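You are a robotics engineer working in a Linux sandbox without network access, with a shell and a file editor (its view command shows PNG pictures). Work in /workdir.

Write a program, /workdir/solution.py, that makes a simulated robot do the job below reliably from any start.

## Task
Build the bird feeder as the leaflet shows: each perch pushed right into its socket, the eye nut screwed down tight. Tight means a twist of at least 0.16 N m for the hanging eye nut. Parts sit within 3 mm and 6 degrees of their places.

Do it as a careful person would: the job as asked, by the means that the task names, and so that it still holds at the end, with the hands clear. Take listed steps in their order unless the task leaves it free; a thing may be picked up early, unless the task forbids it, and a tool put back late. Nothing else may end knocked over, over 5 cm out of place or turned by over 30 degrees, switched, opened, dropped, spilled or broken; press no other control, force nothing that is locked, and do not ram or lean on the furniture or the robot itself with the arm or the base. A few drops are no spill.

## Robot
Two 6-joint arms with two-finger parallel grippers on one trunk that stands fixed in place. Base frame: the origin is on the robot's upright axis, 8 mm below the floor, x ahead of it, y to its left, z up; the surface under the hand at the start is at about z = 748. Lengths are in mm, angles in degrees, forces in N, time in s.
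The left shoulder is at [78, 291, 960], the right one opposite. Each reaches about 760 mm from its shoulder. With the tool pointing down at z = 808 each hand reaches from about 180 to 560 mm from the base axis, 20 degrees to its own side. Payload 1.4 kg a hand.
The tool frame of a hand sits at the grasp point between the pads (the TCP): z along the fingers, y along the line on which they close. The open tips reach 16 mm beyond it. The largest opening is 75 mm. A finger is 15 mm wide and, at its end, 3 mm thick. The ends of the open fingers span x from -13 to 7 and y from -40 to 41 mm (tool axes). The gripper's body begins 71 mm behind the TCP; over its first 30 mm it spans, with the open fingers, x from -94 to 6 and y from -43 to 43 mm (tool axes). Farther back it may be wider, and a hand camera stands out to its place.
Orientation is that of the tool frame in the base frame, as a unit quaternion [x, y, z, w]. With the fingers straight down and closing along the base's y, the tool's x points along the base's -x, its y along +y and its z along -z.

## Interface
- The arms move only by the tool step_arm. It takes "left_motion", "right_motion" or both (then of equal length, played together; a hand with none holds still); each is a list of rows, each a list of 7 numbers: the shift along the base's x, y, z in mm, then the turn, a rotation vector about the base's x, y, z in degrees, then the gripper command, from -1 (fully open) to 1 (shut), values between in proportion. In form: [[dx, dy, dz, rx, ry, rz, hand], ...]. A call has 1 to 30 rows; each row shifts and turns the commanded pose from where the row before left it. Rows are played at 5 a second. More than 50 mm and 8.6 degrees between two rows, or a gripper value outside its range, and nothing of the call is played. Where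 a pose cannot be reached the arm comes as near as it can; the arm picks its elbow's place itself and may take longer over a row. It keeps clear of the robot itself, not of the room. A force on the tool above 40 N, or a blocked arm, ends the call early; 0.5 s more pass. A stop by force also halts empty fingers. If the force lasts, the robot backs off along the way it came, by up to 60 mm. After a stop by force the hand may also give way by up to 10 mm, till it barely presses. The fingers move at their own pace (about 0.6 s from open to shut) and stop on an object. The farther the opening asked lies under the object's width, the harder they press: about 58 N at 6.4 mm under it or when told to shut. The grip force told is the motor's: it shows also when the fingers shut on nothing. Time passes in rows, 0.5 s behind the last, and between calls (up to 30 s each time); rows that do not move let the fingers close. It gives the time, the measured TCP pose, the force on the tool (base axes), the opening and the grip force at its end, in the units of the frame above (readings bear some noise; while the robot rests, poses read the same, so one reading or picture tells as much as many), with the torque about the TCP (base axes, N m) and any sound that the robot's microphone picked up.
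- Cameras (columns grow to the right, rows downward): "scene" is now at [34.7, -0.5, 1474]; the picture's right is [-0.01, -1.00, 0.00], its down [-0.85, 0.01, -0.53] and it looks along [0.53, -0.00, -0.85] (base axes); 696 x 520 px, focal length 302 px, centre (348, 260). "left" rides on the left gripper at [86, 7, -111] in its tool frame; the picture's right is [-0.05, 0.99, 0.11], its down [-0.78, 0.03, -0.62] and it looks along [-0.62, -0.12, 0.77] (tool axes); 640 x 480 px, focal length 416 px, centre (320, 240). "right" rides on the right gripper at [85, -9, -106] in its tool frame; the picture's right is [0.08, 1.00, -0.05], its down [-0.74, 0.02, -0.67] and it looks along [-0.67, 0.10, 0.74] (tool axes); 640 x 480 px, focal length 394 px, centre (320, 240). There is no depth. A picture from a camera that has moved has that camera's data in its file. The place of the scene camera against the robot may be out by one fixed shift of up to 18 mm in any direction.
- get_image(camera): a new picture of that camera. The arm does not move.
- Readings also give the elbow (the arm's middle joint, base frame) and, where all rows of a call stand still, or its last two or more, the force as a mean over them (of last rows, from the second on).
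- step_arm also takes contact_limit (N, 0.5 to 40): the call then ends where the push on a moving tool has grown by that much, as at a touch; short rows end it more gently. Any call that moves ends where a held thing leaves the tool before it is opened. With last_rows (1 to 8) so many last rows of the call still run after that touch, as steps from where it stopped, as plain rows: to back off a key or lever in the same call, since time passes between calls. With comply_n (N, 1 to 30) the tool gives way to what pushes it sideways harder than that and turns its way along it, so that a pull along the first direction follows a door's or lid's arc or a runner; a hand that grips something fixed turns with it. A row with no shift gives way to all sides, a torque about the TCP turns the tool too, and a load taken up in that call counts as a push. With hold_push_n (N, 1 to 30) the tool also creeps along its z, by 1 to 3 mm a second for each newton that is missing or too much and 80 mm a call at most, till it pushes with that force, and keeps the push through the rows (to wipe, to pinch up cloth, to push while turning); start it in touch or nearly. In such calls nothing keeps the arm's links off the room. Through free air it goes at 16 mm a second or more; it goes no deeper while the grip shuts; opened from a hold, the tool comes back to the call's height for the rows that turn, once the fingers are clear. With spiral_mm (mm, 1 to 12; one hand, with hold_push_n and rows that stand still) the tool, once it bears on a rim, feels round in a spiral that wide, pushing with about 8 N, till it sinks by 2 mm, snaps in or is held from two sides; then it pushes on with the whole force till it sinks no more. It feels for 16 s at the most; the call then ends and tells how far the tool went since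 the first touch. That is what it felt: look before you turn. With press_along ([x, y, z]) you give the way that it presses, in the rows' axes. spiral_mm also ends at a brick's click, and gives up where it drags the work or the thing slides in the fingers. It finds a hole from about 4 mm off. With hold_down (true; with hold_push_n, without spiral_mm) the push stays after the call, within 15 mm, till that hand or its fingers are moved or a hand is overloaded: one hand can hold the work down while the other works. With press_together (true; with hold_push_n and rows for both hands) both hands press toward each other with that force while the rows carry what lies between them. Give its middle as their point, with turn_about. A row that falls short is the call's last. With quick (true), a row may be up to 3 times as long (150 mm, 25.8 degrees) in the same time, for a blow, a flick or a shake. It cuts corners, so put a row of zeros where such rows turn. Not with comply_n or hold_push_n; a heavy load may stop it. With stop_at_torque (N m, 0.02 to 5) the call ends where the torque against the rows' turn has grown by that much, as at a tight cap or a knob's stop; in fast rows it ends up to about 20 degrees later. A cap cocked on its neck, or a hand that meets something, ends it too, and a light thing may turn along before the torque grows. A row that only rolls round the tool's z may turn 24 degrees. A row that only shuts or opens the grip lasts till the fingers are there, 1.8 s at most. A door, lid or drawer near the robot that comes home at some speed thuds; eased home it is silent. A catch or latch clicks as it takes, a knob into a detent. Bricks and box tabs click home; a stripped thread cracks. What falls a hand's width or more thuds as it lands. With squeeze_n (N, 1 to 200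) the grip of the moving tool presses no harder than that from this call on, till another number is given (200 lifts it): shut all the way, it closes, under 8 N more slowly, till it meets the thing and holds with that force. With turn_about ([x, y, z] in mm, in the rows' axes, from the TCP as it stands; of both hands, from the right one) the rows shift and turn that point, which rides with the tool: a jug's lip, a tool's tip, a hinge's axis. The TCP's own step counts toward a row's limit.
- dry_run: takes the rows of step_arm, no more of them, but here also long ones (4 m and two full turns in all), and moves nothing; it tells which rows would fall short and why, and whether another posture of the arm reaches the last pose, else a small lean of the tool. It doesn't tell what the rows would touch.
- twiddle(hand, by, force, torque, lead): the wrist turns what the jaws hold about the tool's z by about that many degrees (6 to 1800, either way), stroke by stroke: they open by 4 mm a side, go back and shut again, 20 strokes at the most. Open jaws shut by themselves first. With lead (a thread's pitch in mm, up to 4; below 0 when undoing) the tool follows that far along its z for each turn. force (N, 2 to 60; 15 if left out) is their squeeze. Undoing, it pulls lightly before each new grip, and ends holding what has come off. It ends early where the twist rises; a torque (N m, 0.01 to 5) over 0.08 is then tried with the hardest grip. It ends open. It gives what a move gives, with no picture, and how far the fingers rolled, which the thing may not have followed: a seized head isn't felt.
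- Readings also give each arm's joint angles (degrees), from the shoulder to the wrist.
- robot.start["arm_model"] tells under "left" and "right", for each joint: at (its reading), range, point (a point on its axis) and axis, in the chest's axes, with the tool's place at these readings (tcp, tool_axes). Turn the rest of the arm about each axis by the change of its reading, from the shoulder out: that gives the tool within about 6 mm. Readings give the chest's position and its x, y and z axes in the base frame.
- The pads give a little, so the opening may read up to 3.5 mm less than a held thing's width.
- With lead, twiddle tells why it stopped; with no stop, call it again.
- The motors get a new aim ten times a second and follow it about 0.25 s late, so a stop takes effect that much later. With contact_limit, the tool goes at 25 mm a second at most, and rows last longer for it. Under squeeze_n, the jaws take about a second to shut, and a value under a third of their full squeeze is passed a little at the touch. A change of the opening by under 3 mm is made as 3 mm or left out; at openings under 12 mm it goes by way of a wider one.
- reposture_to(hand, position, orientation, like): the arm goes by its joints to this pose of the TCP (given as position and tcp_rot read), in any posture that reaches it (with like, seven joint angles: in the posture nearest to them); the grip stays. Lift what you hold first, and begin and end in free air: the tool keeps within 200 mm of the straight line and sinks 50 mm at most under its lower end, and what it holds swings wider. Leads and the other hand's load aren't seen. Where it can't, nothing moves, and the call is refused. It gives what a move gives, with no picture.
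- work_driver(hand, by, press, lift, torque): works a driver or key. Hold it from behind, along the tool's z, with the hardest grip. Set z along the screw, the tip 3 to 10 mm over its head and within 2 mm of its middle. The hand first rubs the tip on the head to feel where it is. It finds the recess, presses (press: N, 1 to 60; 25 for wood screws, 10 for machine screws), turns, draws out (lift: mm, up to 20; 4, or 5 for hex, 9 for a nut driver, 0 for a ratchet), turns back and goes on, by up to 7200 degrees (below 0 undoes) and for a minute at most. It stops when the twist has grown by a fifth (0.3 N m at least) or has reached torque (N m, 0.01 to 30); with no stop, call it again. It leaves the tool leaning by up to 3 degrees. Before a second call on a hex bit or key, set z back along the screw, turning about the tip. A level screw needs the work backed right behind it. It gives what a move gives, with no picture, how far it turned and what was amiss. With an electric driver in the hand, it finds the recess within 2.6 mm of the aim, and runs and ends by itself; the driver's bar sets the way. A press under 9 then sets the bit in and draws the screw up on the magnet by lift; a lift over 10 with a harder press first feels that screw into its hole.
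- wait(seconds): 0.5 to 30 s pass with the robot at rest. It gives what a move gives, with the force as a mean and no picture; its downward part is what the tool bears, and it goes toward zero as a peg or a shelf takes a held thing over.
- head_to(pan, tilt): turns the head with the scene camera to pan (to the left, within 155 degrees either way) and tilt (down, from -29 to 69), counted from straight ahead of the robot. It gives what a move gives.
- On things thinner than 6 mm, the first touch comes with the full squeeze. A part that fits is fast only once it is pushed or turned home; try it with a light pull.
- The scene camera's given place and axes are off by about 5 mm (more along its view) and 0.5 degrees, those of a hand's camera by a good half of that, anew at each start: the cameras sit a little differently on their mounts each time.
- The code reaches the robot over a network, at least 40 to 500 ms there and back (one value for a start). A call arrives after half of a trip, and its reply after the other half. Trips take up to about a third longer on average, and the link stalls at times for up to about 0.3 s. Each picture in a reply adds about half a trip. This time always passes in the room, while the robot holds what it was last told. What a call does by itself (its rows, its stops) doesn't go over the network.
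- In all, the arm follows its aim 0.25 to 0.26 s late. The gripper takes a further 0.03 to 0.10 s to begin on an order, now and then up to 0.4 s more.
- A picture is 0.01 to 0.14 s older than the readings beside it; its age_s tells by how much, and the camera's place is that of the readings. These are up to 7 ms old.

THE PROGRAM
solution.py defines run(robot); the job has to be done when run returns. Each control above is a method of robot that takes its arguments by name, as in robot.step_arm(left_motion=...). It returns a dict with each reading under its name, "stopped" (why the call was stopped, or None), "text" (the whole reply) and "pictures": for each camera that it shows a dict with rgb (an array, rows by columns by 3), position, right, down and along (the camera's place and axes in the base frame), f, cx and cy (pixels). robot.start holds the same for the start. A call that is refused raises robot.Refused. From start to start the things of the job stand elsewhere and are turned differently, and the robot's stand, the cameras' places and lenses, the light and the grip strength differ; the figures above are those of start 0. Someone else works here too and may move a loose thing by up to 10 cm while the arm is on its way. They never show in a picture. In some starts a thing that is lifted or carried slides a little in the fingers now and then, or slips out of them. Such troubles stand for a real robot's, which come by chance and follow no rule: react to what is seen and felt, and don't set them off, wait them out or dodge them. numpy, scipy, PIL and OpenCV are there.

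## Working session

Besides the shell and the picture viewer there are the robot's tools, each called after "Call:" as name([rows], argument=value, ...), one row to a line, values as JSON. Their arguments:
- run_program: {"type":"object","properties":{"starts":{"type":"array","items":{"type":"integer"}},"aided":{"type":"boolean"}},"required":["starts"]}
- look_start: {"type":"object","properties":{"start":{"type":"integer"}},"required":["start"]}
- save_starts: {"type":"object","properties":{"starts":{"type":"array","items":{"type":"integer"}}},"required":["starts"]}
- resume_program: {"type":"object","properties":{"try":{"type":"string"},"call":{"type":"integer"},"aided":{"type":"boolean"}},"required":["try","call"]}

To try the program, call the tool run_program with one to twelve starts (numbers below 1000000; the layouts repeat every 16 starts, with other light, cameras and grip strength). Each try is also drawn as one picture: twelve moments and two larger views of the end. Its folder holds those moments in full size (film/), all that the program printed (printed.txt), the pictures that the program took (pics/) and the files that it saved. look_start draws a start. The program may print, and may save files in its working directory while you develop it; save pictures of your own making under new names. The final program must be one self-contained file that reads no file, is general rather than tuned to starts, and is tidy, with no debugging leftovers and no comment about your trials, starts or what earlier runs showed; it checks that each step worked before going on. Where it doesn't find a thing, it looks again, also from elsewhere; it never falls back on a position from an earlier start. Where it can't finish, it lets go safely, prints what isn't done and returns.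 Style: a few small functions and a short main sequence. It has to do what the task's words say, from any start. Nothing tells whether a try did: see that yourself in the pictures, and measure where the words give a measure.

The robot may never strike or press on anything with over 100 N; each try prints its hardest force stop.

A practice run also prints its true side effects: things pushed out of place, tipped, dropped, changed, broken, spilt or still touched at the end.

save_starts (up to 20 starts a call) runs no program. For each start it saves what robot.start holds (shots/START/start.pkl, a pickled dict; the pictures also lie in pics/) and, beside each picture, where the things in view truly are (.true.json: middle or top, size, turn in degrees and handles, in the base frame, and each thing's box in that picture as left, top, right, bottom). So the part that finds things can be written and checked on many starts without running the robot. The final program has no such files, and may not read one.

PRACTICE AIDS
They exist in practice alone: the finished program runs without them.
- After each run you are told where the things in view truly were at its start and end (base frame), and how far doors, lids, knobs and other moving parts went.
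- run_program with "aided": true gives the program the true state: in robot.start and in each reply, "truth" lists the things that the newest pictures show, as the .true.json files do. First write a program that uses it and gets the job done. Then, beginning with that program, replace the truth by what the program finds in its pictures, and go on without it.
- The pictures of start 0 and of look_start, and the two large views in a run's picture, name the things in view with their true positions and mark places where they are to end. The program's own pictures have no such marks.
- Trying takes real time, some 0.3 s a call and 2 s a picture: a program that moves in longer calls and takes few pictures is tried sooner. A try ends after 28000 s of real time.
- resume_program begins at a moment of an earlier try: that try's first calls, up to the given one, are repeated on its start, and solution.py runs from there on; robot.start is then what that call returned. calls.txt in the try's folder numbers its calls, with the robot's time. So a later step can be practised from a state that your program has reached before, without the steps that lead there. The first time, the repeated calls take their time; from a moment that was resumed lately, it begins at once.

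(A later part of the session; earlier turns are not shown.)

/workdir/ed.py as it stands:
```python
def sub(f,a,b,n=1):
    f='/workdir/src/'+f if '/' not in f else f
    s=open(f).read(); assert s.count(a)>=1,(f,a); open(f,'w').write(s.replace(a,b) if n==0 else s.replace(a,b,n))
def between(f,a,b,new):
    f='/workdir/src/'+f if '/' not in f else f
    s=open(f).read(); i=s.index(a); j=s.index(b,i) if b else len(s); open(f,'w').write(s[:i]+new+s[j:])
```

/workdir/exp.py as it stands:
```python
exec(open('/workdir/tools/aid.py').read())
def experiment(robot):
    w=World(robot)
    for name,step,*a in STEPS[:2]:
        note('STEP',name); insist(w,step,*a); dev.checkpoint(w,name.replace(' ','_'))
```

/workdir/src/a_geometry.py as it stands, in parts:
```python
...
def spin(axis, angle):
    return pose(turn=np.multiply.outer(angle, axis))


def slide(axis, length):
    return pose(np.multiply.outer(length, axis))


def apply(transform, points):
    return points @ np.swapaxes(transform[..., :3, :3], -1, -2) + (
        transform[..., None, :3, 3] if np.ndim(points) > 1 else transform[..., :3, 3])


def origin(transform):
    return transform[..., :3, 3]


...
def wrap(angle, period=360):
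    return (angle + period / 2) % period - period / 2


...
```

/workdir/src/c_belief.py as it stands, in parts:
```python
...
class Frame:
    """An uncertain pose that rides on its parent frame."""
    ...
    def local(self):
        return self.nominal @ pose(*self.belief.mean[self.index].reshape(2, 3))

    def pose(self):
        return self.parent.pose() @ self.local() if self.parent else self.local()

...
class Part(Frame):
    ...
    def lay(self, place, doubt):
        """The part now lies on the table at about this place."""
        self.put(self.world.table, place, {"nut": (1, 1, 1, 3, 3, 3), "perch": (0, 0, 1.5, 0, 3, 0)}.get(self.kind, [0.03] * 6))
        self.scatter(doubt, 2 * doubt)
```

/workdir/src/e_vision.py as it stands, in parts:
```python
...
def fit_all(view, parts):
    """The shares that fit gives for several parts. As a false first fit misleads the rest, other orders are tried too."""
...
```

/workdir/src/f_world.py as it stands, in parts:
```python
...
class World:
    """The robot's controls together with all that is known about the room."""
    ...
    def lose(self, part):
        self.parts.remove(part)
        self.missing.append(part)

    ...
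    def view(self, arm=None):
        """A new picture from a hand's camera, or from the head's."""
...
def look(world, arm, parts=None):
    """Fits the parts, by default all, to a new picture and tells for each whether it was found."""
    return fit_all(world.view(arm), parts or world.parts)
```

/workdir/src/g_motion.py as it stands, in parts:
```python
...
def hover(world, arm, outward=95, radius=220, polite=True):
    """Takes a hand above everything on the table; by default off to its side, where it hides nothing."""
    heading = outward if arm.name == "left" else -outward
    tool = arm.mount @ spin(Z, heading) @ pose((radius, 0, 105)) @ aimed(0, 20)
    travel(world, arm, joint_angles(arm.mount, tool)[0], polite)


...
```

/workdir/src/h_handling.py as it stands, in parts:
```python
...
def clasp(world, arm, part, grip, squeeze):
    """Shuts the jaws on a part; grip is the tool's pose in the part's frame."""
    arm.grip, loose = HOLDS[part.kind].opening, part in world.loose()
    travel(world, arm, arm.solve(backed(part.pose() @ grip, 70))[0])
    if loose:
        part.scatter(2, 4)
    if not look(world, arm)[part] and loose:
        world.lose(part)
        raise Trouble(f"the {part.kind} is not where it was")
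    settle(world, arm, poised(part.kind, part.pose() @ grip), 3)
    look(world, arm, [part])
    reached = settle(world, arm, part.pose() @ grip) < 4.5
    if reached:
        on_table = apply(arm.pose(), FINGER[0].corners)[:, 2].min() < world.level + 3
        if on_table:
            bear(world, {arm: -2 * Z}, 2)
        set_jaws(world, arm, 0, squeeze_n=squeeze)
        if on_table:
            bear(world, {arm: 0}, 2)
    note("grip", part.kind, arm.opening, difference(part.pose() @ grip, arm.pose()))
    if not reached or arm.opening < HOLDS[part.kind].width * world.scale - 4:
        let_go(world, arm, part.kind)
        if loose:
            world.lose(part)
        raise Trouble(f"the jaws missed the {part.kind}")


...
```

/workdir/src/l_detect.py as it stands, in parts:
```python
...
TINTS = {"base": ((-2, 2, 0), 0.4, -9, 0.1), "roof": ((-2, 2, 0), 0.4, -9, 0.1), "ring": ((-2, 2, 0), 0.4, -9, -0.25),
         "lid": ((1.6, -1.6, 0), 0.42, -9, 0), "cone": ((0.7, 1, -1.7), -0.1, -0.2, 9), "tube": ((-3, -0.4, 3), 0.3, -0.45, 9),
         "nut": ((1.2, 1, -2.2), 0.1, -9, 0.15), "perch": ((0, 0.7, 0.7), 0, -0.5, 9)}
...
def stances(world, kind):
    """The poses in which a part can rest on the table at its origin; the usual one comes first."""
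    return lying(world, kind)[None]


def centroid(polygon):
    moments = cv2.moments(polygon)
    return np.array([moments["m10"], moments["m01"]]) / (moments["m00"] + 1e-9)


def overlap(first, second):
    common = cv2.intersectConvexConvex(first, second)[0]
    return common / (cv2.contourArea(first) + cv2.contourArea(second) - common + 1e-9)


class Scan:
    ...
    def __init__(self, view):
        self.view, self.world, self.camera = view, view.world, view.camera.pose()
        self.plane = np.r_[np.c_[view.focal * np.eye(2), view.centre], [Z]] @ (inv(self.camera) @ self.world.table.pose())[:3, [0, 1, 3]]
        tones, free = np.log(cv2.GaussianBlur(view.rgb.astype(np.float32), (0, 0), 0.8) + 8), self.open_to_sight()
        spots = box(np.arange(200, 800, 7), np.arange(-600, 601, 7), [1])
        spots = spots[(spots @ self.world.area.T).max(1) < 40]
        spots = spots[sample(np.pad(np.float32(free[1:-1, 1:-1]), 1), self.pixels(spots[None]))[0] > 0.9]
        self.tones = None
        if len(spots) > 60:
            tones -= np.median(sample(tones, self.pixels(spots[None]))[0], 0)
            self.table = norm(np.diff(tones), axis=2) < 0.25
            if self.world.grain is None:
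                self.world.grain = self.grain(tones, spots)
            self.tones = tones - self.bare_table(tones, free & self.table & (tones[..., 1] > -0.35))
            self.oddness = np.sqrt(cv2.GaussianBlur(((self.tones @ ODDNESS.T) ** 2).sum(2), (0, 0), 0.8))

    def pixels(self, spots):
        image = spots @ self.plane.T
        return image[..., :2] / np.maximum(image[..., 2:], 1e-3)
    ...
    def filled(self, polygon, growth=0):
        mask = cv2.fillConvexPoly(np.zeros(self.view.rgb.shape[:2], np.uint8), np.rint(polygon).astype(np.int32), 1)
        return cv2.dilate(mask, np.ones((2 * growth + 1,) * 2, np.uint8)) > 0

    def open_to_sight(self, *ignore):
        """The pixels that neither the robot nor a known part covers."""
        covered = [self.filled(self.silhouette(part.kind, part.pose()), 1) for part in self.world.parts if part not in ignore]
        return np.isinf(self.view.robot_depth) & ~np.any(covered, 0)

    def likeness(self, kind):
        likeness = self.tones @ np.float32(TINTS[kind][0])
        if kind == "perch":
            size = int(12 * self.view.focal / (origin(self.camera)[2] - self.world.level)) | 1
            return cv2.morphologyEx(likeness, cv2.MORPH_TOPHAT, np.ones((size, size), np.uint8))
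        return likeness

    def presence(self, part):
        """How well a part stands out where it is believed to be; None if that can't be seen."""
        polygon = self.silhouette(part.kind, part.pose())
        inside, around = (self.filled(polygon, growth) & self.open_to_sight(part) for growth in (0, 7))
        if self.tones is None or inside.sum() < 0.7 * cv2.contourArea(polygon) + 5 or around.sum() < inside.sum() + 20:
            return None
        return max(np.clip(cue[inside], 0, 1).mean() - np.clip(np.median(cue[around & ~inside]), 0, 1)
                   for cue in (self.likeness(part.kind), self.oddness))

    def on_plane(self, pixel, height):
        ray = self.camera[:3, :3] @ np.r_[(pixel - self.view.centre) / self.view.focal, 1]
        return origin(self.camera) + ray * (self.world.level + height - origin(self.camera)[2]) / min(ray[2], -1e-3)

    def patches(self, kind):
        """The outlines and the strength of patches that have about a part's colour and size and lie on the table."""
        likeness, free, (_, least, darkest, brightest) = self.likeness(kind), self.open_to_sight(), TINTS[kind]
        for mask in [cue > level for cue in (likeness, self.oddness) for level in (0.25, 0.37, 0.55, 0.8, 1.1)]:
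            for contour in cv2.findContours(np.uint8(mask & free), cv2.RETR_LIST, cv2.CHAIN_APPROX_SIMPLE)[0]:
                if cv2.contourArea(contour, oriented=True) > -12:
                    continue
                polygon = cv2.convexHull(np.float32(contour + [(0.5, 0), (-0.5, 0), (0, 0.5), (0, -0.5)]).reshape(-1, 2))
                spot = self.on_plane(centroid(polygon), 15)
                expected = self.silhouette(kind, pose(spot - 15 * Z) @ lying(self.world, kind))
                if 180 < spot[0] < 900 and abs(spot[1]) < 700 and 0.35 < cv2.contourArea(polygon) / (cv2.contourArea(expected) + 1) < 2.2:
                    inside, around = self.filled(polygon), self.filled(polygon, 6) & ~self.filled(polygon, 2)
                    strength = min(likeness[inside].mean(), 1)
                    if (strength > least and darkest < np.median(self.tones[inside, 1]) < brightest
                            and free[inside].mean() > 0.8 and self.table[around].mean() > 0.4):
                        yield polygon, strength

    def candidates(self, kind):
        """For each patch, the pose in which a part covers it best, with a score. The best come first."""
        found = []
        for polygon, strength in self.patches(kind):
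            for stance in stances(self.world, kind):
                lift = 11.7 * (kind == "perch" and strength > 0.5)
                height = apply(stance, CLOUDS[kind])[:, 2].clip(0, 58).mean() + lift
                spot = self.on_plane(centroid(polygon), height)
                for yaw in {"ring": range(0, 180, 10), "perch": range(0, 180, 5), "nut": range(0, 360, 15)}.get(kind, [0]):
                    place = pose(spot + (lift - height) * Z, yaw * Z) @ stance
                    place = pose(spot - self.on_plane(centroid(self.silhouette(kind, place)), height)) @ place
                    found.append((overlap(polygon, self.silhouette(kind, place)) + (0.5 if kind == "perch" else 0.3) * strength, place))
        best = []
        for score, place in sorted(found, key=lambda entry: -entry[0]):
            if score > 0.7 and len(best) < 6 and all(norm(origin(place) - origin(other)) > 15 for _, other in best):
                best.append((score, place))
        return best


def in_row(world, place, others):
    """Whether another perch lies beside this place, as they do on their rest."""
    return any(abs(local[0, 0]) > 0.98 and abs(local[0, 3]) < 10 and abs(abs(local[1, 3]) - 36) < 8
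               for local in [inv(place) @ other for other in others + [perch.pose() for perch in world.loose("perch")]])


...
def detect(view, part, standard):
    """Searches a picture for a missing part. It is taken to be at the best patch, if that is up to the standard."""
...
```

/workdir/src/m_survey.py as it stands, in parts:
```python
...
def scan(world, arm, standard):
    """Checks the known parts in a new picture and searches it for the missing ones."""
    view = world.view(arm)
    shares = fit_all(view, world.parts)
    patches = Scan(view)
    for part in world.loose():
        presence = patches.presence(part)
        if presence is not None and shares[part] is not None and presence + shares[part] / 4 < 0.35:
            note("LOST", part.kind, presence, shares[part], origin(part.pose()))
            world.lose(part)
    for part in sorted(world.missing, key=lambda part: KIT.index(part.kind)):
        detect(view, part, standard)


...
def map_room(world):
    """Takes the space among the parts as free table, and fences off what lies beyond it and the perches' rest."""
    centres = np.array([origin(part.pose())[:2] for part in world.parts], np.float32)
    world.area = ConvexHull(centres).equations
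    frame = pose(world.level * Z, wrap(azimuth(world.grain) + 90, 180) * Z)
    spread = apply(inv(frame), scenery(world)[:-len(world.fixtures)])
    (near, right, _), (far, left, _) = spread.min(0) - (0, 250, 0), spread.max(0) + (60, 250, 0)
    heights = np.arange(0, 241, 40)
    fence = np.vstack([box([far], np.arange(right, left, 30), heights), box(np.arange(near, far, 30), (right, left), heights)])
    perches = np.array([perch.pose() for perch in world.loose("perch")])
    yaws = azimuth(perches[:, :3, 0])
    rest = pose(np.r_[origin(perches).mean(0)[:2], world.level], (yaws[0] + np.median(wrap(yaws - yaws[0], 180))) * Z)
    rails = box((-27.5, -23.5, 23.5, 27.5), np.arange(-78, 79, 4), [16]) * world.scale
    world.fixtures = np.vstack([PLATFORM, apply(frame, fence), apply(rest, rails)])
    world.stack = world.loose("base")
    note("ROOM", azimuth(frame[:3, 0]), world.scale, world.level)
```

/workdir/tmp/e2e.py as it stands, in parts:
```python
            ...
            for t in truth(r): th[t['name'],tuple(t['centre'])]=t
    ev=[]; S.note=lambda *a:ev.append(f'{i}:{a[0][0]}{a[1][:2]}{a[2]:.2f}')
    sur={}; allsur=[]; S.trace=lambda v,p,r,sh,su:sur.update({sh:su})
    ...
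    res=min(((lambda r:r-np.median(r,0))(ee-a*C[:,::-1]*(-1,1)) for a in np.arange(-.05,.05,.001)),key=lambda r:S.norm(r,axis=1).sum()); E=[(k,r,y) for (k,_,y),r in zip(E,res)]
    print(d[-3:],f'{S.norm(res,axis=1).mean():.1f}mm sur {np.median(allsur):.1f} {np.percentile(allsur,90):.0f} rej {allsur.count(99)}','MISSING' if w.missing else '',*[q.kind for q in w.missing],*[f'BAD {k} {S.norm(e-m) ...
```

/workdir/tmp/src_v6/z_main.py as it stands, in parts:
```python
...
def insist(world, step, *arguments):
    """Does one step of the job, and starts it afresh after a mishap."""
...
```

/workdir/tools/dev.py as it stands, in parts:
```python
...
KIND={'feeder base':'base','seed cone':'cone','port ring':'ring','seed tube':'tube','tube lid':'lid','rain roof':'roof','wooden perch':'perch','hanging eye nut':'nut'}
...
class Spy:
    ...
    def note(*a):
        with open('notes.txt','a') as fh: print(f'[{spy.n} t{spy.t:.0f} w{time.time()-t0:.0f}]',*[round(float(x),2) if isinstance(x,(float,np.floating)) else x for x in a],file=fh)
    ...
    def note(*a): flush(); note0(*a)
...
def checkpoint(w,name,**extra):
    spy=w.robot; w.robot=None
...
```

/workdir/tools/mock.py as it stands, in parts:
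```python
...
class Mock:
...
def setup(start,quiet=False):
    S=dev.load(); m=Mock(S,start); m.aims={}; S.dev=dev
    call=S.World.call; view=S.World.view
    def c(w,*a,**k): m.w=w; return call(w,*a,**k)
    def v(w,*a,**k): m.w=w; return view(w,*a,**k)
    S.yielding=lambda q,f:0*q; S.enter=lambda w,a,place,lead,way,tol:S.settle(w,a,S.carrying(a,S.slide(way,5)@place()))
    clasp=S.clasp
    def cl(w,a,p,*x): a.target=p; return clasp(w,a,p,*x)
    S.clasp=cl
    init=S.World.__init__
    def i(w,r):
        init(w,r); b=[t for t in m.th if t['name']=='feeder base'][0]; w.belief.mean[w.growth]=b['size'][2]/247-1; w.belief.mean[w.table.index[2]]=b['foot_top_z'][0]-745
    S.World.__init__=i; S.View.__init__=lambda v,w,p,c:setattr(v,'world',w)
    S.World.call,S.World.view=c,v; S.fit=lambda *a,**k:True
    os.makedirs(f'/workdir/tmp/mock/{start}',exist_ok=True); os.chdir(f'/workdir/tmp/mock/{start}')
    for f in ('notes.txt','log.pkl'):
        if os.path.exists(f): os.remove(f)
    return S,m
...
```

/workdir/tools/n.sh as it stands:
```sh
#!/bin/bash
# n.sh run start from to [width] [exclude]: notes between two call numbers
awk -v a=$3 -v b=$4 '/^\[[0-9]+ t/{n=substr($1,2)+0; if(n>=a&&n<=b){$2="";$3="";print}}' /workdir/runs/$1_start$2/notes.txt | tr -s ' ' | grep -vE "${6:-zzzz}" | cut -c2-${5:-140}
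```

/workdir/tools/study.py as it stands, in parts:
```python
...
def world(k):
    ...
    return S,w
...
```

```bash
cd /workdir && python - <<'E'
from ed import *
L='l_detect.py'
sub(L,'''def overlap(first, second):
    common = cv2.intersectConvexConvex(first, second)[0]
    return common / (cv2.contourArea(first) + cv2.contourArea(second) - common + 1e-9)
''','''def overlap(first, second, excused=0):
    common = cv2.intersectConvexConvex(first, second)[0]
    return common / max(cv2.contourArea(first) + cv2.contourArea(second) - common - excused, common + 1e-9)
''')
between(L,'    def likeness(','    def presence','''    def wider_than(self, cue, width):
        """What is left of a cue where things narrower than so many millimetres are taken out."""
        size = int(width * self.view.focal / (origin(self.camera)[2] - self.world.level)) | 1
        return cv2.morphologyEx(cue, cv2.MORPH_OPEN, np.ones((size, size), np.uint8))

    def likeness(self, kind):
        likeness = self.tones @ np.float32(TINTS[kind][0])
        return likeness - self.wider_than(likeness, 12) if kind == "perch" else likeness

''')
sub(L,'''        for mask in [cue > level for cue in (likeness, self.oddness) for level in (0.25, 0.37, 0.55, 0.8, 1.1)]:
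''','''        cues = likeness, likeness * ~self.backdrop, self.oddness, self.oddness * ~self.backdrop
        for mask in [cue > level for cue in cues for level in (0.25, 0.37, 0.55, 0.8, 1.1)]:
''')
sub(L,'''(0, 0), 0.8))

    def pixels''','''(0, 0), 0.8))
            self.backdrop = cv2.dilate(self.wider_than(np.uint8(self.oddness > 0.35), 65), np.ones((3, 3), np.uint8)) > 0

    def pixels''')
between(L,'    def candidates(','def in_row','''    def covers(self, kind, polygon, lift):
        """Poses, so high over the table, in which a part lies centred on a patch."""
        for stance in stances(self.world, kind):
            height = apply(stance, CLOUDS[kind])[:, 2].clip(0, 58).mean() + lift
            spot = self.on_plane(centroid(polygon), height)
            for yaw in {"ring": range(0, 180, 10), "perch": range(0, 180, 5), "nut": range(0, 360, 15)}.get(kind, [0]):
                place = pose(spot + (lift - height) * Z, yaw * Z) @ stance
                yield pose(spot - self.on_plane(centroid(self.silhouette(kind, place)), height)) @ place

    def completed(self, kind, polygon, place):
        """The best overlap with a patch, and the pose for it, if the rest of the part may lie where it can't be made out."""
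        blind, trials = (self.backdrop | ~self.open_to_sight()) & ~self.filled(polygon), []
        for shifted in pose(box(range(-14, 15, 7), range(-14, 15, 7), [0])) @ place:
            silhouette = self.silhouette(kind, shifted)
            trials.append((overlap(polygon, silhouette, 0.7 * np.count_nonzero(blind & self.filled(silhouette))), shifted))
        return max(trials, key=lambda trial: trial[0])

    def candidates(self, kind):
        """For the best patches, a score and the pose in which a part covers them best."""
        found, best = [], []
        for polygon, strength in self.patches(kind):
            bonus = (0.5 if kind == "perch" else 0.3) * strength
            for place in self.covers(kind, polygon, 11.7 * (kind == "perch" and strength > 0.5)):
                found.append((overlap(polygon, self.silhouette(kind, place)) + bonus, bonus, polygon, place))
        for score, bonus, polygon, place in sorted(found, key=lambda entry: -entry[0]):
            if score > 0.65 and len(best) < 6 and all(norm(origin(place) - origin(other)) > 20 for _, other in best):
                score, place = self.completed(kind, polygon, place)
                best.append((score + bonus, place))
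        return best


''')
sub(L,'abs(local[0, 0]) > 0.98 and abs(local[0, 3]) < 10','abs(local[0, 0]) > 0.94 and abs(local[0, 3]) < 20')
sub('c_belief.py','"perch": (0, 0, 1.5, 0, 3, 0)','"perch": (0, 0, 1.5, 0, 4, 0)')
sub('m_survey.py','box((-27.5, -23.5, 23.5, 27.5), np.arange(-78, 79, 4), [16]) * world.scale','box((-30, -24, 24, 30), np.arange(-78, 79, 4), [15.5])')
E
(time python tmp/e2e.py 0 > tmp/e0.txt 2>&1 & python tmp/e2e.py 1 > tmp/e1.txt 2>&1; wait; cat tmp/e0.txt tmp/e1.txt)
```

```text
100 0.7mm sur 2.1 10 rej 0  | 6:fnu2.06
102 3.4mm sur 3.0 9 rej 1  BAD perch 9 9; BAD nut 3 -7; | 0:fpe2.06
104 1.2mm sur 1.1 5 rej 0  | 0:fpe1.92 6:fpe1.94 8:ftu1.84
106 0.8mm sur 1.8 7 rej 0  |
t96 2.4mm sur 2.0 15 rej 3  |
t98 2.0mm sur 1.8 10 rej 2  BAD nut 1 165; |
rt0 1.8mm sur 1.7 9 rej 0  | 12:fco1.96
rt3 1.9mm sur 1.4 6 rej 0  | 0:fnu1.99
101 3.3mm sur 2.2 10 rej 0  |
103 1.3mm sur 1.5 7 rej 1  | 7:Lpe0.01 7:ftu1.91 11:ftu1.92 14:fpe2.18
105 0.8mm sur 0.8 7 rej 1  | 6:fnu1.93
107 3.8mm sur 2.7 9 rej 0  BAD lid 8 0; BAD tube 9 -0; | 0:fnu1.95
t97 1.6mm sur 1.2 8 rej 0  | 0:fpe1.98 6:ftu1.87
t99 2.2mm sur 2.2 10 rej 0  | 0:ftu1.88
t15 1.2mm sur 2.4 14 rej 2  | 1:fli2.08 7:Lnu0.20 7:fnu2.13
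rt9 1.8mm sur 1.5 7 rej 0  |
real	1m38.709s
user	1m37.081s
sys	0m0.821s
```

```bash
cd /workdir && python - <<'E'
from ed import *
sub('m_survey.py','presence + shares[part] / 4 < 0.35','(presence < 0.15 or shares[part] < 0.6)')
sub('./tmp/e2e.py',"    th={}\n","""    b=w.belief; b.mean=np.r_[b.mean,np.zeros(6)]; b.cov=np.pad(b.cov,(0,6)); w.head.put(S.Frame(b,None,np.eye(4),(9,9,9,0,0,0)),w.head.nominal,(5,5,8,.6,.6,.6))
    th={}
""")
sub('./tmp/e2e.py',"rej {allsur.count(99)}'","rej {allsur.count(99)} ds {w.scale-[t for t in th.values() if t[\"name\"]==\"feeder base\"][0][\"size\"][2]/247:.3f} dz {w.level-[t for t in th.values() if t[\"name\"]==\"feeder base\"][0][\"foot_top_z\"][0]:.0f}'")
sub('./tmp/e2e.py',"{a[2]:.2f}')","{a[2]:.2f}'+(f'/{a[3]:.2f}' if a[0]=='LOST' else ''))")
E
(python tmp/e2e.py 0 > tmp/e0.txt 2>&1 & python tmp/e2e.py 1 > tmp/e1.txt 2>&1; wait; cat tmp/e0.txt tmp/e1.txt)
```

```text
100 0.6mm sur 2.0 10 rej 0 ds 0.013 dz 4  | 0:fnu1.88
102 1.6mm sur 1.8 8 rej 0 ds 0.015 dz -2  BAD nut 1 -7; | 0:fpe2.07
104 1.0mm sur 0.9 8 rej 0 ds 0.011 dz 5  | 0:fpe2.03 6:Lba0.93/0.55 6:fba2.15 6:fpe2.01 8:ftu1.82
106 0.8mm sur 1.8 8 rej 0 ds 0.009 dz 5  |
t96 2.6mm sur 1.7 12 rej 2 ds -0.002 dz 6  | 6:Lba0.91/0.00 6:Ltu0.79/0.00 6:fba1.90 6:ftu1.98
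t98 2.1mm sur 1.7 10 rej 0 ds -0.001 dz 11  | 12:Lnu0.69/0.52 12:fnu1.96
rt0 1.7mm sur 1.6 9 rej 0 ds 0.002 dz 3  | 12:fco1.92
rt3 2.1mm sur 1.3 8 rej 0 ds -0.002 dz -0  | 0:fnu1.97
101 2.9mm sur 2.2 9 rej 0 ds -0.005 dz 11  |
103 1.3mm sur 1.2 7 rej 0 ds 0.005 dz 7  | 6:ftu1.85 7:Lpe0.01/0.53 12:ftu1.85 14:fpe2.17
105 1.2mm sur 0.9 8 rej 1 ds 0.007 dz 0  | 6:fnu1.88 12:Lba0.90/0.58 12:fba2.07
107 2.8mm sur 2.2 8 rej 0 ds -0.006 dz 17  |
t97 1.6mm sur 1.2 7 rej 0 ds 0.010 dz 5  | 0:fpe1.98 6:ftu1.87
t99 0.6mm sur 2.5 10 rej 0 ds 0.010 dz -6  | 0:ftu1.88
t15 1.1mm sur 1.8 9 rej 1 ds 0.004 dz 3  | 1:fli2.08 1:ftu1.89 1:fnu1.85 6:Lnu0.55/0.59 6:fnu2.07
rt9 1.5mm sur 1.1 7 rej 0 ds 0.007 dz 6  | 7:Lpe0.25/0.57 13:fpe2.16
```

```bash
cd /workdir && cat > tools/aid.py <<'E'
"""truth-based stand-in for scan; used by the mock only"""
def truth_pose(w,t):
    k=dev.KIND[t['name']]; c=np.array(t['centre'],float); s=w.scale
    if k=='perch': return pose(c,(0,0,t['yaw']))
    if k=='nut': return pose(c,(0,0,t['yaw']))@spin(X,106)@slide(Z,-22*s)
    return pose([*c[:2],t['foot_top_z'][0]],(0,0,t['yaw']))
def scan(w,arm,standard):
    th=w.robot.r.th; w.grain=spin(Z,wrap([t for t in th if t['name']=='perch rest'][0]['yaw'],90)+90)[:3,0]
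    for part in list(w.missing):
        for t in th:
            if dev.KIND.get(t['name'])!=part.kind: continue
            T=truth_pose(w,t)
            if any(p.kind==part.kind and norm(origin(p.pose())-origin(T))<22 for p in w.parts): continue
            part.lay(T,1); w.missing.remove(part); w.parts.append(part); break
E
cat > tmp/exp_full.py <<'E'
def experiment(robot):
    w=World(robot)
    for name,step,*a in STEPS:
        note('STEP',name); insist(w,step,*a); dev.checkpoint(w,name.replace(' ','_'))
    for arm in w.arms: hover(w,arm)
    for arm in w.arms+[None]: w.view(arm)
    note('DONE'); print('DONE')
E
cp tmp/exp_full.py exp.py
python - <<'E'
from ed import *
sub('./tools/mock.py',"S.fit=lambda *a,**k:True","S.fit=lambda *a,**k:1.; exec(open('/workdir/tools/aid.py').read(),S.__dict__)")
sub('h_handling.py','''    if not look(world, arm)[part] and loose:
        world.lose(part)
''','''    view = world.view(arm)
    if (fit_all(view, world.parts)[part] or 0) < 0.55 and loose:
        world.lose(part)
        detect(view, part, 1.8)
''')
E
time tools/mall.sh 0 1 2 3 4 5 6 7 8 9 10 11 12 13 14 15
```

```text
0: 90 [3 3 1 0 0 0 2 1 5 6 5 0 0 0 0 3 2 2] R:nut 0 [555 t1053 w28] DONE 
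1: 100 [3 3 3 3 3 0 0 4 7 4 7 7 5 3 3 3 3 3] R:nut 0 [555 t1085 w18] DONE 
2: 10 [3 3 3 0 0 0 0 2 2 0 0 0 0 2 0 1 2 3] R:perch nut 0 [554 t1078 w16] DONE 
3: 100 [2 3 0 0 0 0 0 3 4 4 6 6 3 1 0 1 2 2] R:nut 0 [537 t1014 w23] DONE 
4: 140 [0 0 0 0 0 0 0 3 0 0 1 0 0 2 4 3 0 0] R:nut 0 [542 t1017 w17] DONE 
5: 100 [3 2 2 2 2 2 2 3 2 1 3 3 0 0 0 0 3 3] R:nut 0 [550 t1046 w16] DONE 
6: 100 [3 3 3 3 0 0 0 3 3 4 8 6 5 2 1 3 3 3] R:nut 0 [550 t1041 w17] DONE 
7: 70 [3 3 2 1 0 0 4 5 3 0 3 0 0 0 3 3 3 3] R:nut 0 [538 t1002 w16] DONE 
8: 90 [2 2 2 0 0 2 5 5 6 6 1 0 0 0 0 0 3 3] R:tube nut 0 [546 t1009 w15] DONE 
9: 100 [0 0 0 0 0 0 0 0 0 2 4 0 0 0 0 0 2 1] R:tube 0 [545 t1039 w12] DONE 
10: 170 [3 3 3 0 0 0 0 0 2 1 1 0 3 2 0 1 3 3] R:ring nut 0 [549 t1058 w17] DONE 
11: 110 [0 0 2 3 0 0 0 4 1 3 3 4 2 0 0 0 0 0] R:0 [532 t1017 w12] DONE 
12: 60 [3 2 2 2 2 2 4 2 0 0 1 0 0 0 0 2 3 3] R:0 [518 t977 w15] DONE 
13: 90 [2 3 3 2 0 0 4 5 5 5 5 5 3 0 0 3 2 3] R:0 [515 t955 w15] DONE 
14: 110 [0 0 2 3 0 0 0 0 0 1 1 4 3 3 0 0 0 0] R:nut 0 [542 t1008 w14] DONE 
15: 90 [0 0 3 4 2 0 0 0 0 5 4 0 3 2 0 0 0 0] R:nut 1 [550 t1051 w15] DONE 
real	2m19.793s
user	4m28.394s
sys	0m1.889s
```

```bash
cd /workdir && cp -r src tmp/src_v7
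```

```text
(no output)
```

Call:
run_program(starts=[16,17,18,19,25,31], aided=true)

```text
start 16: the program ran to its end; ended at 1401 s after 750 calls; force stops 0; side effects: none; picture: runs/034_start16/film.png
truly, at the start (base frame, mm): feeder base middle [489.0, 36.0, 872.0], turned -95.0 degrees; seed cone middle [506.0, 286.0, 766.0], turned -88.0 degrees; port ring middle [655.0, 134.0, 777.0], turned 169.0 degrees; wooden perch middle [252.0, -49.0, 765.0], turned 51.0 degrees; wooden perch middle [282.0, -73.0, 765.0], turned 56.0 degrees; seed tube middle [401.0, 169.0, 773.0], turned -105.0 degrees; port ring middle [740.0, 235.0, 777.0], turned 173.0 degrees; wooden perch middle [311.0, -97.0, 765.0], turned 56.0 degrees; wooden perch middle [341.0, -120.0, 765.0], turned -129.0 degrees; seed tube middle [605.0, 255.0, 773.0], turned -61.0 degrees; tube lid middle [260.0, -266.0, 760.0], turned -158.0 degrees; rain roof middle [444.0, -171.0, 766.0], turned -118.0 degrees; hanging eye nut middle [365.0, -301.0, 756.0], turned 71.0 degrees; perch rest middle [297.0, -85.0, 756.0], turned -129.0 degrees
truly, at the end (base frame, mm): feeder base middle [494.0, 46.0, 872.0], turned -130.0 degrees; port ring middle [494.0, 46.0, 782.0], turned 58.0 degrees; wooden perch middle [528.0, 100.0, 768.0], turned 57.0 degrees; seed tube middle [494.0, 46.0, 829.0], turned 180.0 degrees; port ring middle [494.0, 46.0, 876.0], turned 59.0 degrees; wooden perch middle [460.0, -9.0, 862.0], turned 58.0 degrees; wooden perch middle [459.0, -9.0, 768.0], turned -123.0 degrees; rain roof middle [494.0, 45.0, 965.0], turned -137.0 degrees; hanging eye nut middle [494.0, 46.0, 1005.0], turned -12.0 degrees
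DONE

start 17: the program ran to its end; ended at 1849 s after 885 calls; force stops 0; side effects: none; picture: runs/034_start17/film.png
truly, at the start (base frame, mm): feeder base middle [434.0, 95.0, 861.0], turned -92.0 degrees; seed cone middle [541.0, 338.0, 759.0], turned 156.0 degrees; port ring middle [755.0, 127.0, 770.0], turned 33.0 degrees; wooden perch middle [308.0, -173.0, 758.0], turned 52.0 degrees; wooden perch middle [338.0, -197.0, 758.0], turned -128.0 degrees; seed tube middle [554.0, -6.0, 767.0], turned -105.0 degrees; port ring middle [677.0, 252.0, 770.0], turned 76.0 degrees; wooden perch middle [368.0, -220.0, 758.0], turned -128.0 degrees; wooden perch middle [398.0, -243.0, 758.0], turned -128.0 degrees; seed tube middle [661.0, 49.0, 767.0], turned 75.0 degrees; tube lid middle [248.0, -391.0, 754.0], turned -1.0 degrees; rain roof middle [537.0, -166.0, 760.0], turned -12.0 degrees; hanging eye nut middle [493.0, -286.0, 750.0], turned 129.0 degrees; perch rest middle [353.0, -208.0, 750.0], turned -128.0 degrees
truly, at the end (base frame, mm): feeder base middle [432.0, 105.0, 861.0], turned -101.0 degrees; port ring middle [431.0, 106.0, 865.0], turned 99.0 degrees; wooden perch middle [422.0, 166.0, 851.0], turned 98.0 degrees; wooden perch middle [420.0, 165.0, 761.0], turned -78.0 degrees; seed tube middle [432.0, 106.0, 820.0], turned -70.0 degrees; port ring middle [432.0, 106.0, 775.0], turned 102.0 degrees; wooden perch middle [442.0, 45.0, 851.0], turned -79.0 degrees; wooden perch middle [445.0, 46.0, 761.0], turned -78.0 degrees; rain roof middle [432.0, 105.0, 950.0], turned -26.0 degrees; hanging eye nut middle [432.0, 105.0, 988.0], turned -33.0 degrees
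DONE

start 18: the program ran to its end; ended at 305 s after 145 calls; force stops 0; side effects: none; picture: runs/034_start18/film.png
truly, at the start (base frame, mm): feeder base middle [492.0, 113.0, 861.0], turned 3.0 degrees; seed cone middle [430.0, 407.0, 757.0], turned -165.0 degrees; port ring middle [544.0, 505.0, 768.0], turned 66.0 degrees; wooden perch middle [431.0, -48.0, 755.0], turned 104.0 degrees; wooden perch middle [465.0, -30.0, 755.0], turned 99.0 degrees; seed tube middle [367.0, 202.0, 764.0], turned -98.0 degrees; port ring middle [575.0, 369.0, 768.0], turned -57.0 degrees; wooden perch middle [498.0, -12.0, 754.0], turned 88.0 degrees; wooden perch middle [537.0, -19.0, 755.0], turned 99.0 degrees; seed tube middle [563.0, -261.0, 764.0], turned -146.0 degrees; tube lid middle [471.0, 269.0, 751.0], turned 9.0 degrees; rain roof middle [638.0, -26.0, 757.0], turned -87.0 degrees; hanging eye nut middle [574.0, -158.0, 747.0], turned -18.0 degrees; perch rest middle [483.0, -28.0, 747.0], turned -81.0 degrees
truly, at the end (base frame, mm): feeder base middle [491.0, 113.0, 861.0], turned 3.0 degrees; seed cone middle [490.0, 112.0, 761.0], turned -99.0 degrees; port ring middle [544.0, 505.0, 768.0], turned 66.0 degrees; wooden perch middle [431.0, -48.0, 755.0], turned 104.0 degrees; wooden perch middle [465.0, -30.0, 755.0], turned 99.0 degrees; seed tube middle [367.0, 202.0, 764.0], turned -98.0 degrees; port ring middle [638.0, 404.0, 768.0], turned -69.0 degrees; wooden perch middle [498.0, -12.0, 754.0], turned 88.0 degrees; wooden perch middle [537.0, -19.0, 755.0], turned 99.0 degrees; seed tube middle [563.0, -261.0, 764.0], turned -146.0 degrees; tube lid middle [471.0, 269.0, 751.0], turned 9.0 degrees; rain roof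 middle [638.0, -26.0, 757.0], turned -87.0 degrees; hanging eye nut middle [574.0, -158.0, 747.0], turned -18.0 degrees; leaflet middle [844.0, 174.0, 878.0], turned -97.0 degrees; mealworms pot middle [895.0, 581.0, 781.0], turned -62.0 degrees; perch rest middle [483.0, -28.0, 747.0], turned -81.0 degrees
sol.Trouble: the ring is not where it was

start 19: the program ran to its end; ended at 1345 s after 682 calls; force stops 0; side effects: none; picture: runs/034_start19/film.png
truly, at the start (base frame, mm): feeder base middle [528.0, 56.0, 877.0], turned 102.0 degrees; seed cone middle [348.0, 401.0, 766.0], turned 148.0 degrees; port ring middle [538.0, 329.0, 778.0], turned 7.0 degrees; wooden perch middle [415.0, -125.0, 763.0], turned -93.0 degrees; wooden perch middle [452.0, -127.0, 763.0], turned 87.0 degrees; seed tube middle [483.0, 235.0, 774.0], turned 26.0 degrees; port ring middle [490.0, 419.0, 778.0], turned 49.0 degrees; wooden perch middle [489.0, -129.0, 763.0], turned -93.0 degrees; wooden perch middle [527.0, -131.0, 763.0], turned -91.0 degrees; seed tube middle [445.0, 526.0, 774.0], turned -17.0 degrees; tube lid middle [607.0, -241.0, 760.0], turned -165.0 degrees; rain roof middle [435.0, -279.0, 767.0], turned 172.0 degrees; hanging eye nut middle [601.0, -124.0, 756.0], turned -21.0 degrees; perch rest middle [471.0, -128.0, 755.0], turned -93.0 degrees
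truly, at the end (base frame, mm): feeder base middle [532.0, 59.0, 877.0], turned 98.0 degrees; port ring middle [531.0, 58.0, 783.0], turned -96.0 degrees; wooden perch middle [538.0, 125.0, 866.0], turned -95.0 degrees; wooden perch middle [527.0, -7.0, 866.0], turned 86.0 degrees; seed tube middle [532.0, 58.0, 832.0], turned 17.0 degrees; port ring middle [533.0, 59.0, 882.0], turned 85.0 degrees; wooden perch middle [524.0, -8.0, 768.0], turned -96.0 degrees; wooden perch middle [538.0, 125.0, 768.0], turned -96.0 degrees; seed tube middle [532.0, 58.0, 931.0], turned -140.0 degrees; rain roof middle [533.0, 58.0, 974.0], turned -102.0 degrees; hanging eye nut middle [532.0, 59.0, 1016.0], turned -25.0 degrees
DONE

start 25: the program ran to its end; ended at 8674 s after 3127 calls; force stops 0; side effects: none; picture: runs/034_start25/film.png
truly, at the start (base frame, mm): feeder base middle [607.0, -66.0, 869.0], turned 177.0 degrees; seed cone middle [458.0, 197.0, 764.0], turned 119.0 degrees; port ring middle [586.0, 106.0, 776.0], turned 92.0 degrees; wooden perch middle [357.0, -230.0, 762.0], turned -94.0 degrees; wooden perch middle [394.0, -232.0, 762.0], turned -94.0 degrees; seed tube middle [425.0, 69.0, 772.0], turned 18.0 degrees; port ring middle [651.0, 257.0, 776.0], turned -111.0 degrees; wooden perch middle [431.0, -235.0, 762.0], turned -91.0 degrees; wooden perch middle [469.0, -237.0, 762.0], turned -94.0 degrees; seed tube middle [493.0, 344.0, 772.0], turned 63.0 degrees; tube lid middle [439.0, -128.0, 759.0], turned 166.0 degrees; rain roof middle [583.0, -257.0, 765.0], turned -98.0 degrees; hanging eye nut middle [461.0, -367.0, 755.0], turned -15.0 degrees; perch rest middle [413.0, -233.0, 754.0], turned -94.0 degrees
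truly, at the end (base frame, mm): feeder base middle [627.0, -16.0, 869.0], turned 105.0 degrees; seed cone middle [627.0, -16.0, 768.0], turned 60.0 degrees; port ring middle [627.0, -17.0, 781.0], turned 27.0 degrees; wooden perch middle [568.0, -46.0, 766.0], turned -153.0 degrees; seed tube middle [627.0, -16.0, 827.0], turned -32.0 degrees; port ring middle [627.0, -15.0, 873.0], turned -16.0 degrees; wooden perch middle [695.0, -35.0, 857.0], turned 163.0 degrees; wooden perch middle [561.0, 2.0, 858.0], turned 166.0 degrees; seed tube middle [627.0, -16.0, 920.0], turned 43.0 degrees; tube lid middle [627.0, -16.0, 949.0], turned 99.0 degrees; rain roof middle [627.0, -16.0, 961.0], turned -173.0 degrees; hanging eye nut middle [627.0, -16.0, 1004.0], turned 12.0 degrees; perch rest middle [413.0, -233.0, 754.0], turned -94.0 degrees; leaflet middle [839.0, -19.0, 879.0], turned -107.0 degrees
sol.Trouble: the nut does not get tight

start 31: the program ran to its end; ended at 1509 s after 716 calls; force stops 0; side effects: none; picture: runs/034_start31/film.png
truly, at the start (base frame, mm): feeder base middle [578.0, 270.0, 875.0], turned 103.0 degrees; seed cone middle [288.0, 269.0, 763.0], turned -51.0 degrees; port ring middle [420.0, 440.0, 775.0], turned 159.0 degrees; wooden perch middle [387.0, 16.0, 762.0], turned 130.0 degrees; wooden perch middle [415.0, 39.0, 762.0], turned 132.0 degrees; seed tube middle [265.0, 435.0, 771.0], turned 163.0 degrees; port ring middle [459.0, 575.0, 775.0], turned 44.0 degrees; wooden perch middle [442.0, 62.0, 762.0], turned 130.0 degrees; wooden perch middle [469.0, 85.0, 762.0], turned 134.0 degrees; seed tube middle [417.0, 234.0, 771.0], turned -5.0 degrees; tube lid middle [271.0, 569.0, 758.0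], turned 4.0 degrees; rain roof middle [471.0, -133.0, 764.0], turned 51.0 degrees; hanging eye nut middle [578.0, 49.0, 753.0], turned 168.0 degrees; perch rest middle [428.0, 51.0, 753.0], turned -50.0 degrees
truly, at the end (base frame, mm): feeder base middle [539.0, 187.0, 875.0], turned 124.0 degrees; port ring middle [538.0, 187.0, 781.0], turned 113.0 degrees; wooden perch middle [565.0, 125.0, 765.0], turned 114.0 degrees; wooden perch middle [509.0, 249.0, 864.0], turned 115.0 degrees; seed tube middle [538.0, 187.0, 929.0], turned 77.0 degrees; port ring middle [538.0, 187.0, 879.0], turned -66.0 degrees; wooden perch middle [512.0, 249.0, 765.0], turned 114.0 degrees; wooden perch middle [566.0, 125.0, 864.0], turned 115.0 degrees; seed tube middle [538.0, 187.0, 830.0], turned 0.0 degrees; rain roof middle [539.0, 187.0, 973.0], turned 11.0 degrees; hanging eye nut middle [539.0, 187.0, 1015.0], turned -54.0 degrees
DONE
```

```bash
cd /workdir; tools/n.sh 034 18 60 150 170 'settle' | head -50; grep -hE "TROUBLE|STOPPED|LOST|LAG|DRY" runs/034_start{16,17,19,31}/notes.txt | cut -c1-120
```

```text
60 look59 left base:.89/13 cone:.96/0
60 look60 right base:.01/2! cone:.56/1
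60 watch [0.76] [ 0.69 -0.32 0.08 0.46 0.34 1.45]
60 line up [ 0.72 -0.5 -5.41]
61 thrust 0.4
62 pressed 0.74
63 pressed 0.78
65 entered 0.24 [ 1.3 -1.06 -0.24]
68 look67 left base:.88/3 cone:.95/0
68 look68 right base:.01/0! cone:.57/3
68 watch [0.76] [ 0.58 -0.16 0.08 0.37 0.42 1.46]
73 look72 left base:.86/22 cone:.96/0
73 look73 right base:.01/1! cone:.54/6
73 watch [0.75] [ 0.56 -0.08 0.13 0.4 0.51 1.49]
73 line up [ 0.9 -0.18 -3.22]
74 thrust 0.75
75 pressed 1.26
76 pressed 0.92
78 entered 7.82 [ 1.54 0.45 -7.82]
80 look79 left base:.96/1 cone:.94/0
80 look80 right base:.01/0! cone:.51/3
80 watch [0.72] [ 0.63 -0.1 0.06 0.84 0.81 1.5 ]
83 seat [ 0.57 0.18 -0.53 -0.01 -0.22 0.18]
88 look87 left base:.75/5 cone:.93/1
88 look88 right base:.01/0!
88 PLACED cone [-0.15 0.39 -0.47 0.67 1.06 -0.66]
88 CHECKPOINT cone call 88
88 STEP lower ring
88 FETCH ring 11.57 left 82.63 58.0
92 look91 left ring:.74/5 ring:.87/12
94 look93 left ring:.88/8
97 grip ring 56.3 [ 2.43 -1.26 1.07 -0.14 -0.67 0.13]
99 STOPPED stopped in row 1 (left hand): the held thing left the tool; the commanded pose is now the measured one []
100 TROUBLE a move ended early (stopped in row 1 (left hand): the held thing left the tool; the commanded pose is now the measured one)
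105 LAG [-5.07 -0.1 0.39 -0.05 -2.79 -2.04]
106 TROUBLE the right arm is held back
113 look111 scene base:.71/1 roof:.86/0 ring:.89/0 lid:.87/0 cone:.88/2 tube:.91/0 perch:.88/0 perch:.83/1 nut:.73/1 perch:.84/0 perch:.90/0 tube:.82/1
113 look113 scene base:.70/0 roof:.91/0 ring:.83/0 lid:.87/0 cone:.89/4 tube:.87/0 perch:.89/0 perch:.84/1 nut:.78/1 perch:.91/0 perch:.94/0 tube:.81/1
113 found ring 1.98 [627.09 391.63 744.64]
117 look115 scene base:.68/0 roof:.90/0 ring:.86/1 lid:.90/0 cone:.86/0 tube:.87/0 perch:.88/0 perch:.69/1 nut:.78/1 perch:.88/0 perch:.89/0 tube:.83/1 ring:.67/0
117 FETCH ring 11.49 left 64.8 58.0
119 look119 left ring:.83/5 ring:.35/13!
119 TROUBLE the ring is not where it was
124 look124 scene base:.68/0 roof:.88/0 ring:.90/0 lid:.84/0 cone:.70/1 tube:.88/0 perch:.86/0 perch:.88/0 nut:.74/0 perch:.83/0 perch:.92/0 tube:.83/1
124 found ring 1.88 [628.34 391.42 744.63]
130 look126 scene base:.67/0 roof:.91/0 ring:.84/0 lid:.86/0 cone:.83/0 tube:.82/0 perch:.89/0 perch:.90/0 nut:.83/1 perch:.87/0 perch:.92/0 tube:.85/0 ring:.80/0
130 look128 scene base:.67/0 roof:.90/0 ring:.86/0 lid:.89/0 cone:.79/0 tube:.83/0 perch:.91/0 perch:.84/0 nut:.82/0 perch:.93/0 perch:.96/0 tube:.84/1 ring:.66/0
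130 FETCH ring 11.45 left 65.22 58.0
132 look132 left ring:.86/3 ring:.32/4!
132 TROUBLE the ring is not where it was
[405 t758 w1134] TROUBLE the jaws missed the lid
[156 t343 w491] LAG [0.07 0.5  0.48 1.24 3.54 0.34]
[157 t344 w493] TROUBLE the left arm is held back
```

```bash
cd /workdir && grep -nE "STEP|TROUBLE|STOPPED|LOST|LAG" runs/034_start25/notes.txt | cut -c1-100 | tail -18; n=$(grep "STEP tight" runs/034_start25/notes.txt | cut -c2- | cut -d' ' -f1); tools/n.sh 034 25 $((n-30)) $((n+200)) 100 'settle|look' | head -70
```

```text
253:[231 t475 w615] STEP lower tube
307:[279 t582 w777] STEP upper ring
354:[328 t685 w891] STEP third perch
398:[376 t788 w1090] STEP fourth perch
444:[423 t878 w1303] STEP lining up the perches
447:[423 t878 w1303] STEP upper tube
498:[477 t1001 w1464] STEP lid
502:[479 t1006 w1468] TROUBLE the lid is not where it was
543:[525 t1108 w1604] STEP roof
579:[558 t1176 w1684] STEP eye nut
610:[586 t1236 w1760] STEP tightening the nut
634:[628 t1336 w1993] STOPPED stopped in row 1 (right hand): the held thing left the tool; the comma
635:[629 t1337 w1994] TROUBLE a move ended early (stopped in row 1 (right hand): the held thing left
853:[986 t2257 w5510] TROUBLE the nut does not get tight
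1439:[1708 t4442 w7211] TROUBLE the nut does not get tight
2016:[2422 t6590 w8981] TROUBLE the nut does not get tight
2585:[3127 t8674 w10418] TROUBLE the nut does not get tight
2591:    note('STEP',name); insist(w,step,*a); dev.checkpoint(w,name.replace(' ','_'))
558 PLACED roof [-0.76 -0.4 -0.65 -0.02 -0.05 0.14]
558 CHECKPOINT roof call 558
558 STEP eye nut
558 FETCH nut 3.25 right 68.4 76.0
567 grip nut 18.8 [-0.68 -2.02 -3.09 -0.47 0.2 0.01]
569 stand by -70 300 5 0.63
572 watch [0.82] [ 0.21 0.54 -0.32 -0.38 -0.06 1.27]
576 watch [0.83] [ 0.26 0.43 -0.24 -0.49 0.02 0.06]
576 line up [-0.19 -0.09 -5.71]
577 thrust 1.97
578 pressed 5.02
578 pressed 5.02
579 entered 4.57 [-0.56 0.85 -4.57]
581 watch [0.87] [ 0.3 0.44 -0.14 -0.25 0. -0.37]
586 PLACED nut [-0.31 0.13 0.51 0.63 0.09 -0.42]
586 CHECKPOINT eye_nut call 586
586 STEP tightening the nut
586 STROKES [(np.float64(-62.1), np.int64(10)), (np.float64(-27.67), np.int64(70))]
588 stand by -70 300 5 0.63
594 STROKE True 5.32 30.0
602 STROKE False 5.2 6.0
610 STROKE True 4.91 29.0
618 STROKE False 5.0 5.2
628 STOPPED stopped in row 1 (right hand): the held thing left the tool; the commanded pose is now 
629 TROUBLE a move ended early (stopped in row 1 (right hand): the held thing left the tool; the co
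642 STROKES [(np.float64(-60.59), np.int64(10)), (np.float64(-26.29), np.int64(70))]
643 stand by -70 300 5 0.63
650 STROKE True 4.95 1.8
660 STROKE False 4.7 0.0
670 STROKE True 4.45 0.0
680 STROKE False 4.74 0.0
690 STROKE True 4.49 0.5
700 STROKE False 4.96 0.0
710 STROKE True 5.11 0.0
720 STROKE False 5.23 0.0
730 STROKE True 4.64 0.0
740 STROKE False 5.13 0.0
750 STROKE True 4.88 0.0
760 STROKE False 4.63 0.0
768 STROKE True 4.38 0.0
778 STROKE False 4.14 0.0
```

```bash
cd /workdir && for k in 16 17 19 31; do grep -hE "STEP|DONE" runs/034_start$k/notes.txt | awk '{printf "%s%s ", substr($5,1,3), $3}' | tr -d ']'; echo; done; for k in 16 17 19 31; do echo == $k; grep -hE "STROKE|twist" runs/034_start$k/notes.txt | awk '{if($4=="twist") printf "%s ", $6; else if($4=="STROKES") print; else printf "| %s %s %s: ", substr($5,1,1),$6,$7}'; echo; done
```

```text
finw0 mapw52 makw52 conw56 loww128 firw210 secw318 loww479 uppw562 thiw646 fouw817 linw1008 uppw1008 lidw1114 roow1234 eyew1307 tigw1450 w2227 
finw0 mapw58 makw58 conw64 loww147 firw739 secw878 loww1022 uppw1124 thiw1253 fouw1503 linw1724 uppw1724 lidw1822 roow1935 eyew2009 tigw2172 w2915 
finw0 mapw54 makw54 conw58 loww124 firw195 secw337 loww460 uppw555 thiw629 fouw791 linw988 uppw988 lidw1087 roow1165 eyew1263 tigw1382 w2036 
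finw0 mapw68 makw68 conw103 loww240 firw330 secw469 loww607 uppw705 thiw773 fouw989 linw1218 uppw1218 lidw1358 roow1446 eyew1566 tigw1704 w2348 
== 16
[535 t1003 w1450] STROKES [(np.float64(12.45), np.int64(10)), (np.float64(12.45), np.int64(80))]
| F 4.33 5.9: | T 4.62 30.2: | F 4.26 5.9: | T 4.03 30.2: | F 3.8 5.9: | T 3.61 30.2: | F 3.18 5.9: | T 2.88 30.2: | F 2.51 5.9: | T 2.34 30.2: | F 1.87 5.9: | T 1.76 30.2: | F 1.48 5.9: | T 1.24 30.2: | F 1.04 5.9: | T 0.86 29.9: 0.06 0.05 0.02 0.04 0.09 0.05 0.03 0.05 0.09 0.04 0.11 0.09 -0.09 | F 0.69 5.6: 0.06 0.14 0.05 0.06 0.05 0.04 0.05 0.07 0.06 0.05 0.09 0.01 0.09 | T 0.61 29.9: 0.1 0.09 0.1 0.1 0.04 0.13 0.29 0.2 0.25 0.27 0.35 0.19 0.18 | F -0.1 5.6: 0.39 0.26 0.25 0.45 
== 17
[691 t1451 w2172] STROKES [(np.float64(12.39), np.int64(20)), (np.float64(12.45), np.int64(90))]
| T 4.42 28.9: | F 4.61 5.6: | T 4.4 28.9: | F 4.21 5.6: | T 4.02 28.9: | F 3.77 5.5: | T 3.51 28.9: | F 3.1 5.6: | T 2.93 28.9: | F 2.63 5.5: | T 2.47 28.9: | F 2.2 5.6: | T 2.03 28.9: | F 1.83 5.5: | T 1.44 28.9: | F 1.06 5.6: | T 1.11 28.9: | F 0.78 5.2: 0.05 0.09 0.04 0.1 0.09 0.05 0.12 0.11 0.06 0.05 0.1 0.04 0.21 | T 0.7 28.5: 0.11 0.14 0.28 0.19 0.52 
== 19
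[514 t1000 w1382] STROKES [(np.float64(12.45), np.int64(20)), (np.float64(-8.14), np.int64(80))]
| T 4.87 31.3: | F 4.66 6.2: | T 4.31 31.9: | F 4.08 6.5: | T 3.84 31.9: | F 3.68 6.5: | T 3.47 31.9: | F 3.03 6.2: | T 2.78 31.9: | F 2.55 6.2: | T 2.28 31.9: | F 2.02 6.2: | T 1.73 31.9: | F 1.5 6.2: | T 1.24 31.9: | F 1.05 6.2: | T 0.93 31.9: | F 0.71 5.9: 0.29 0.21 0.23 0.31 0.35 0.46 0.5 
== 31
[552 t1166 w1704] STROKES [(np.float64(12.41), np.int64(30)), (np.float64(-67.35), np.int64(90))]
| T 4.01 31.5: | F 4.44 31.8: | T 3.72 6.3: | F 3.18 31.8: | T 3.29 6.3: | F 2.83 31.8: | T 2.42 6.3: | F 2.09 31.8: | T 2.05 6.3: | F 1.61 31.8: | T 1.46 6.3: | F 1.22 31.8: | T 1.22 6.3: | F 0.9 31.8: | T 0.76 6.0: 0.12 0.11 0.12 0.1 0.1 0.1 0.13 0.16 0.27 0.25 0.21 0.24 0.35 | F 0.63 31.5: 0.21 0.06 
```

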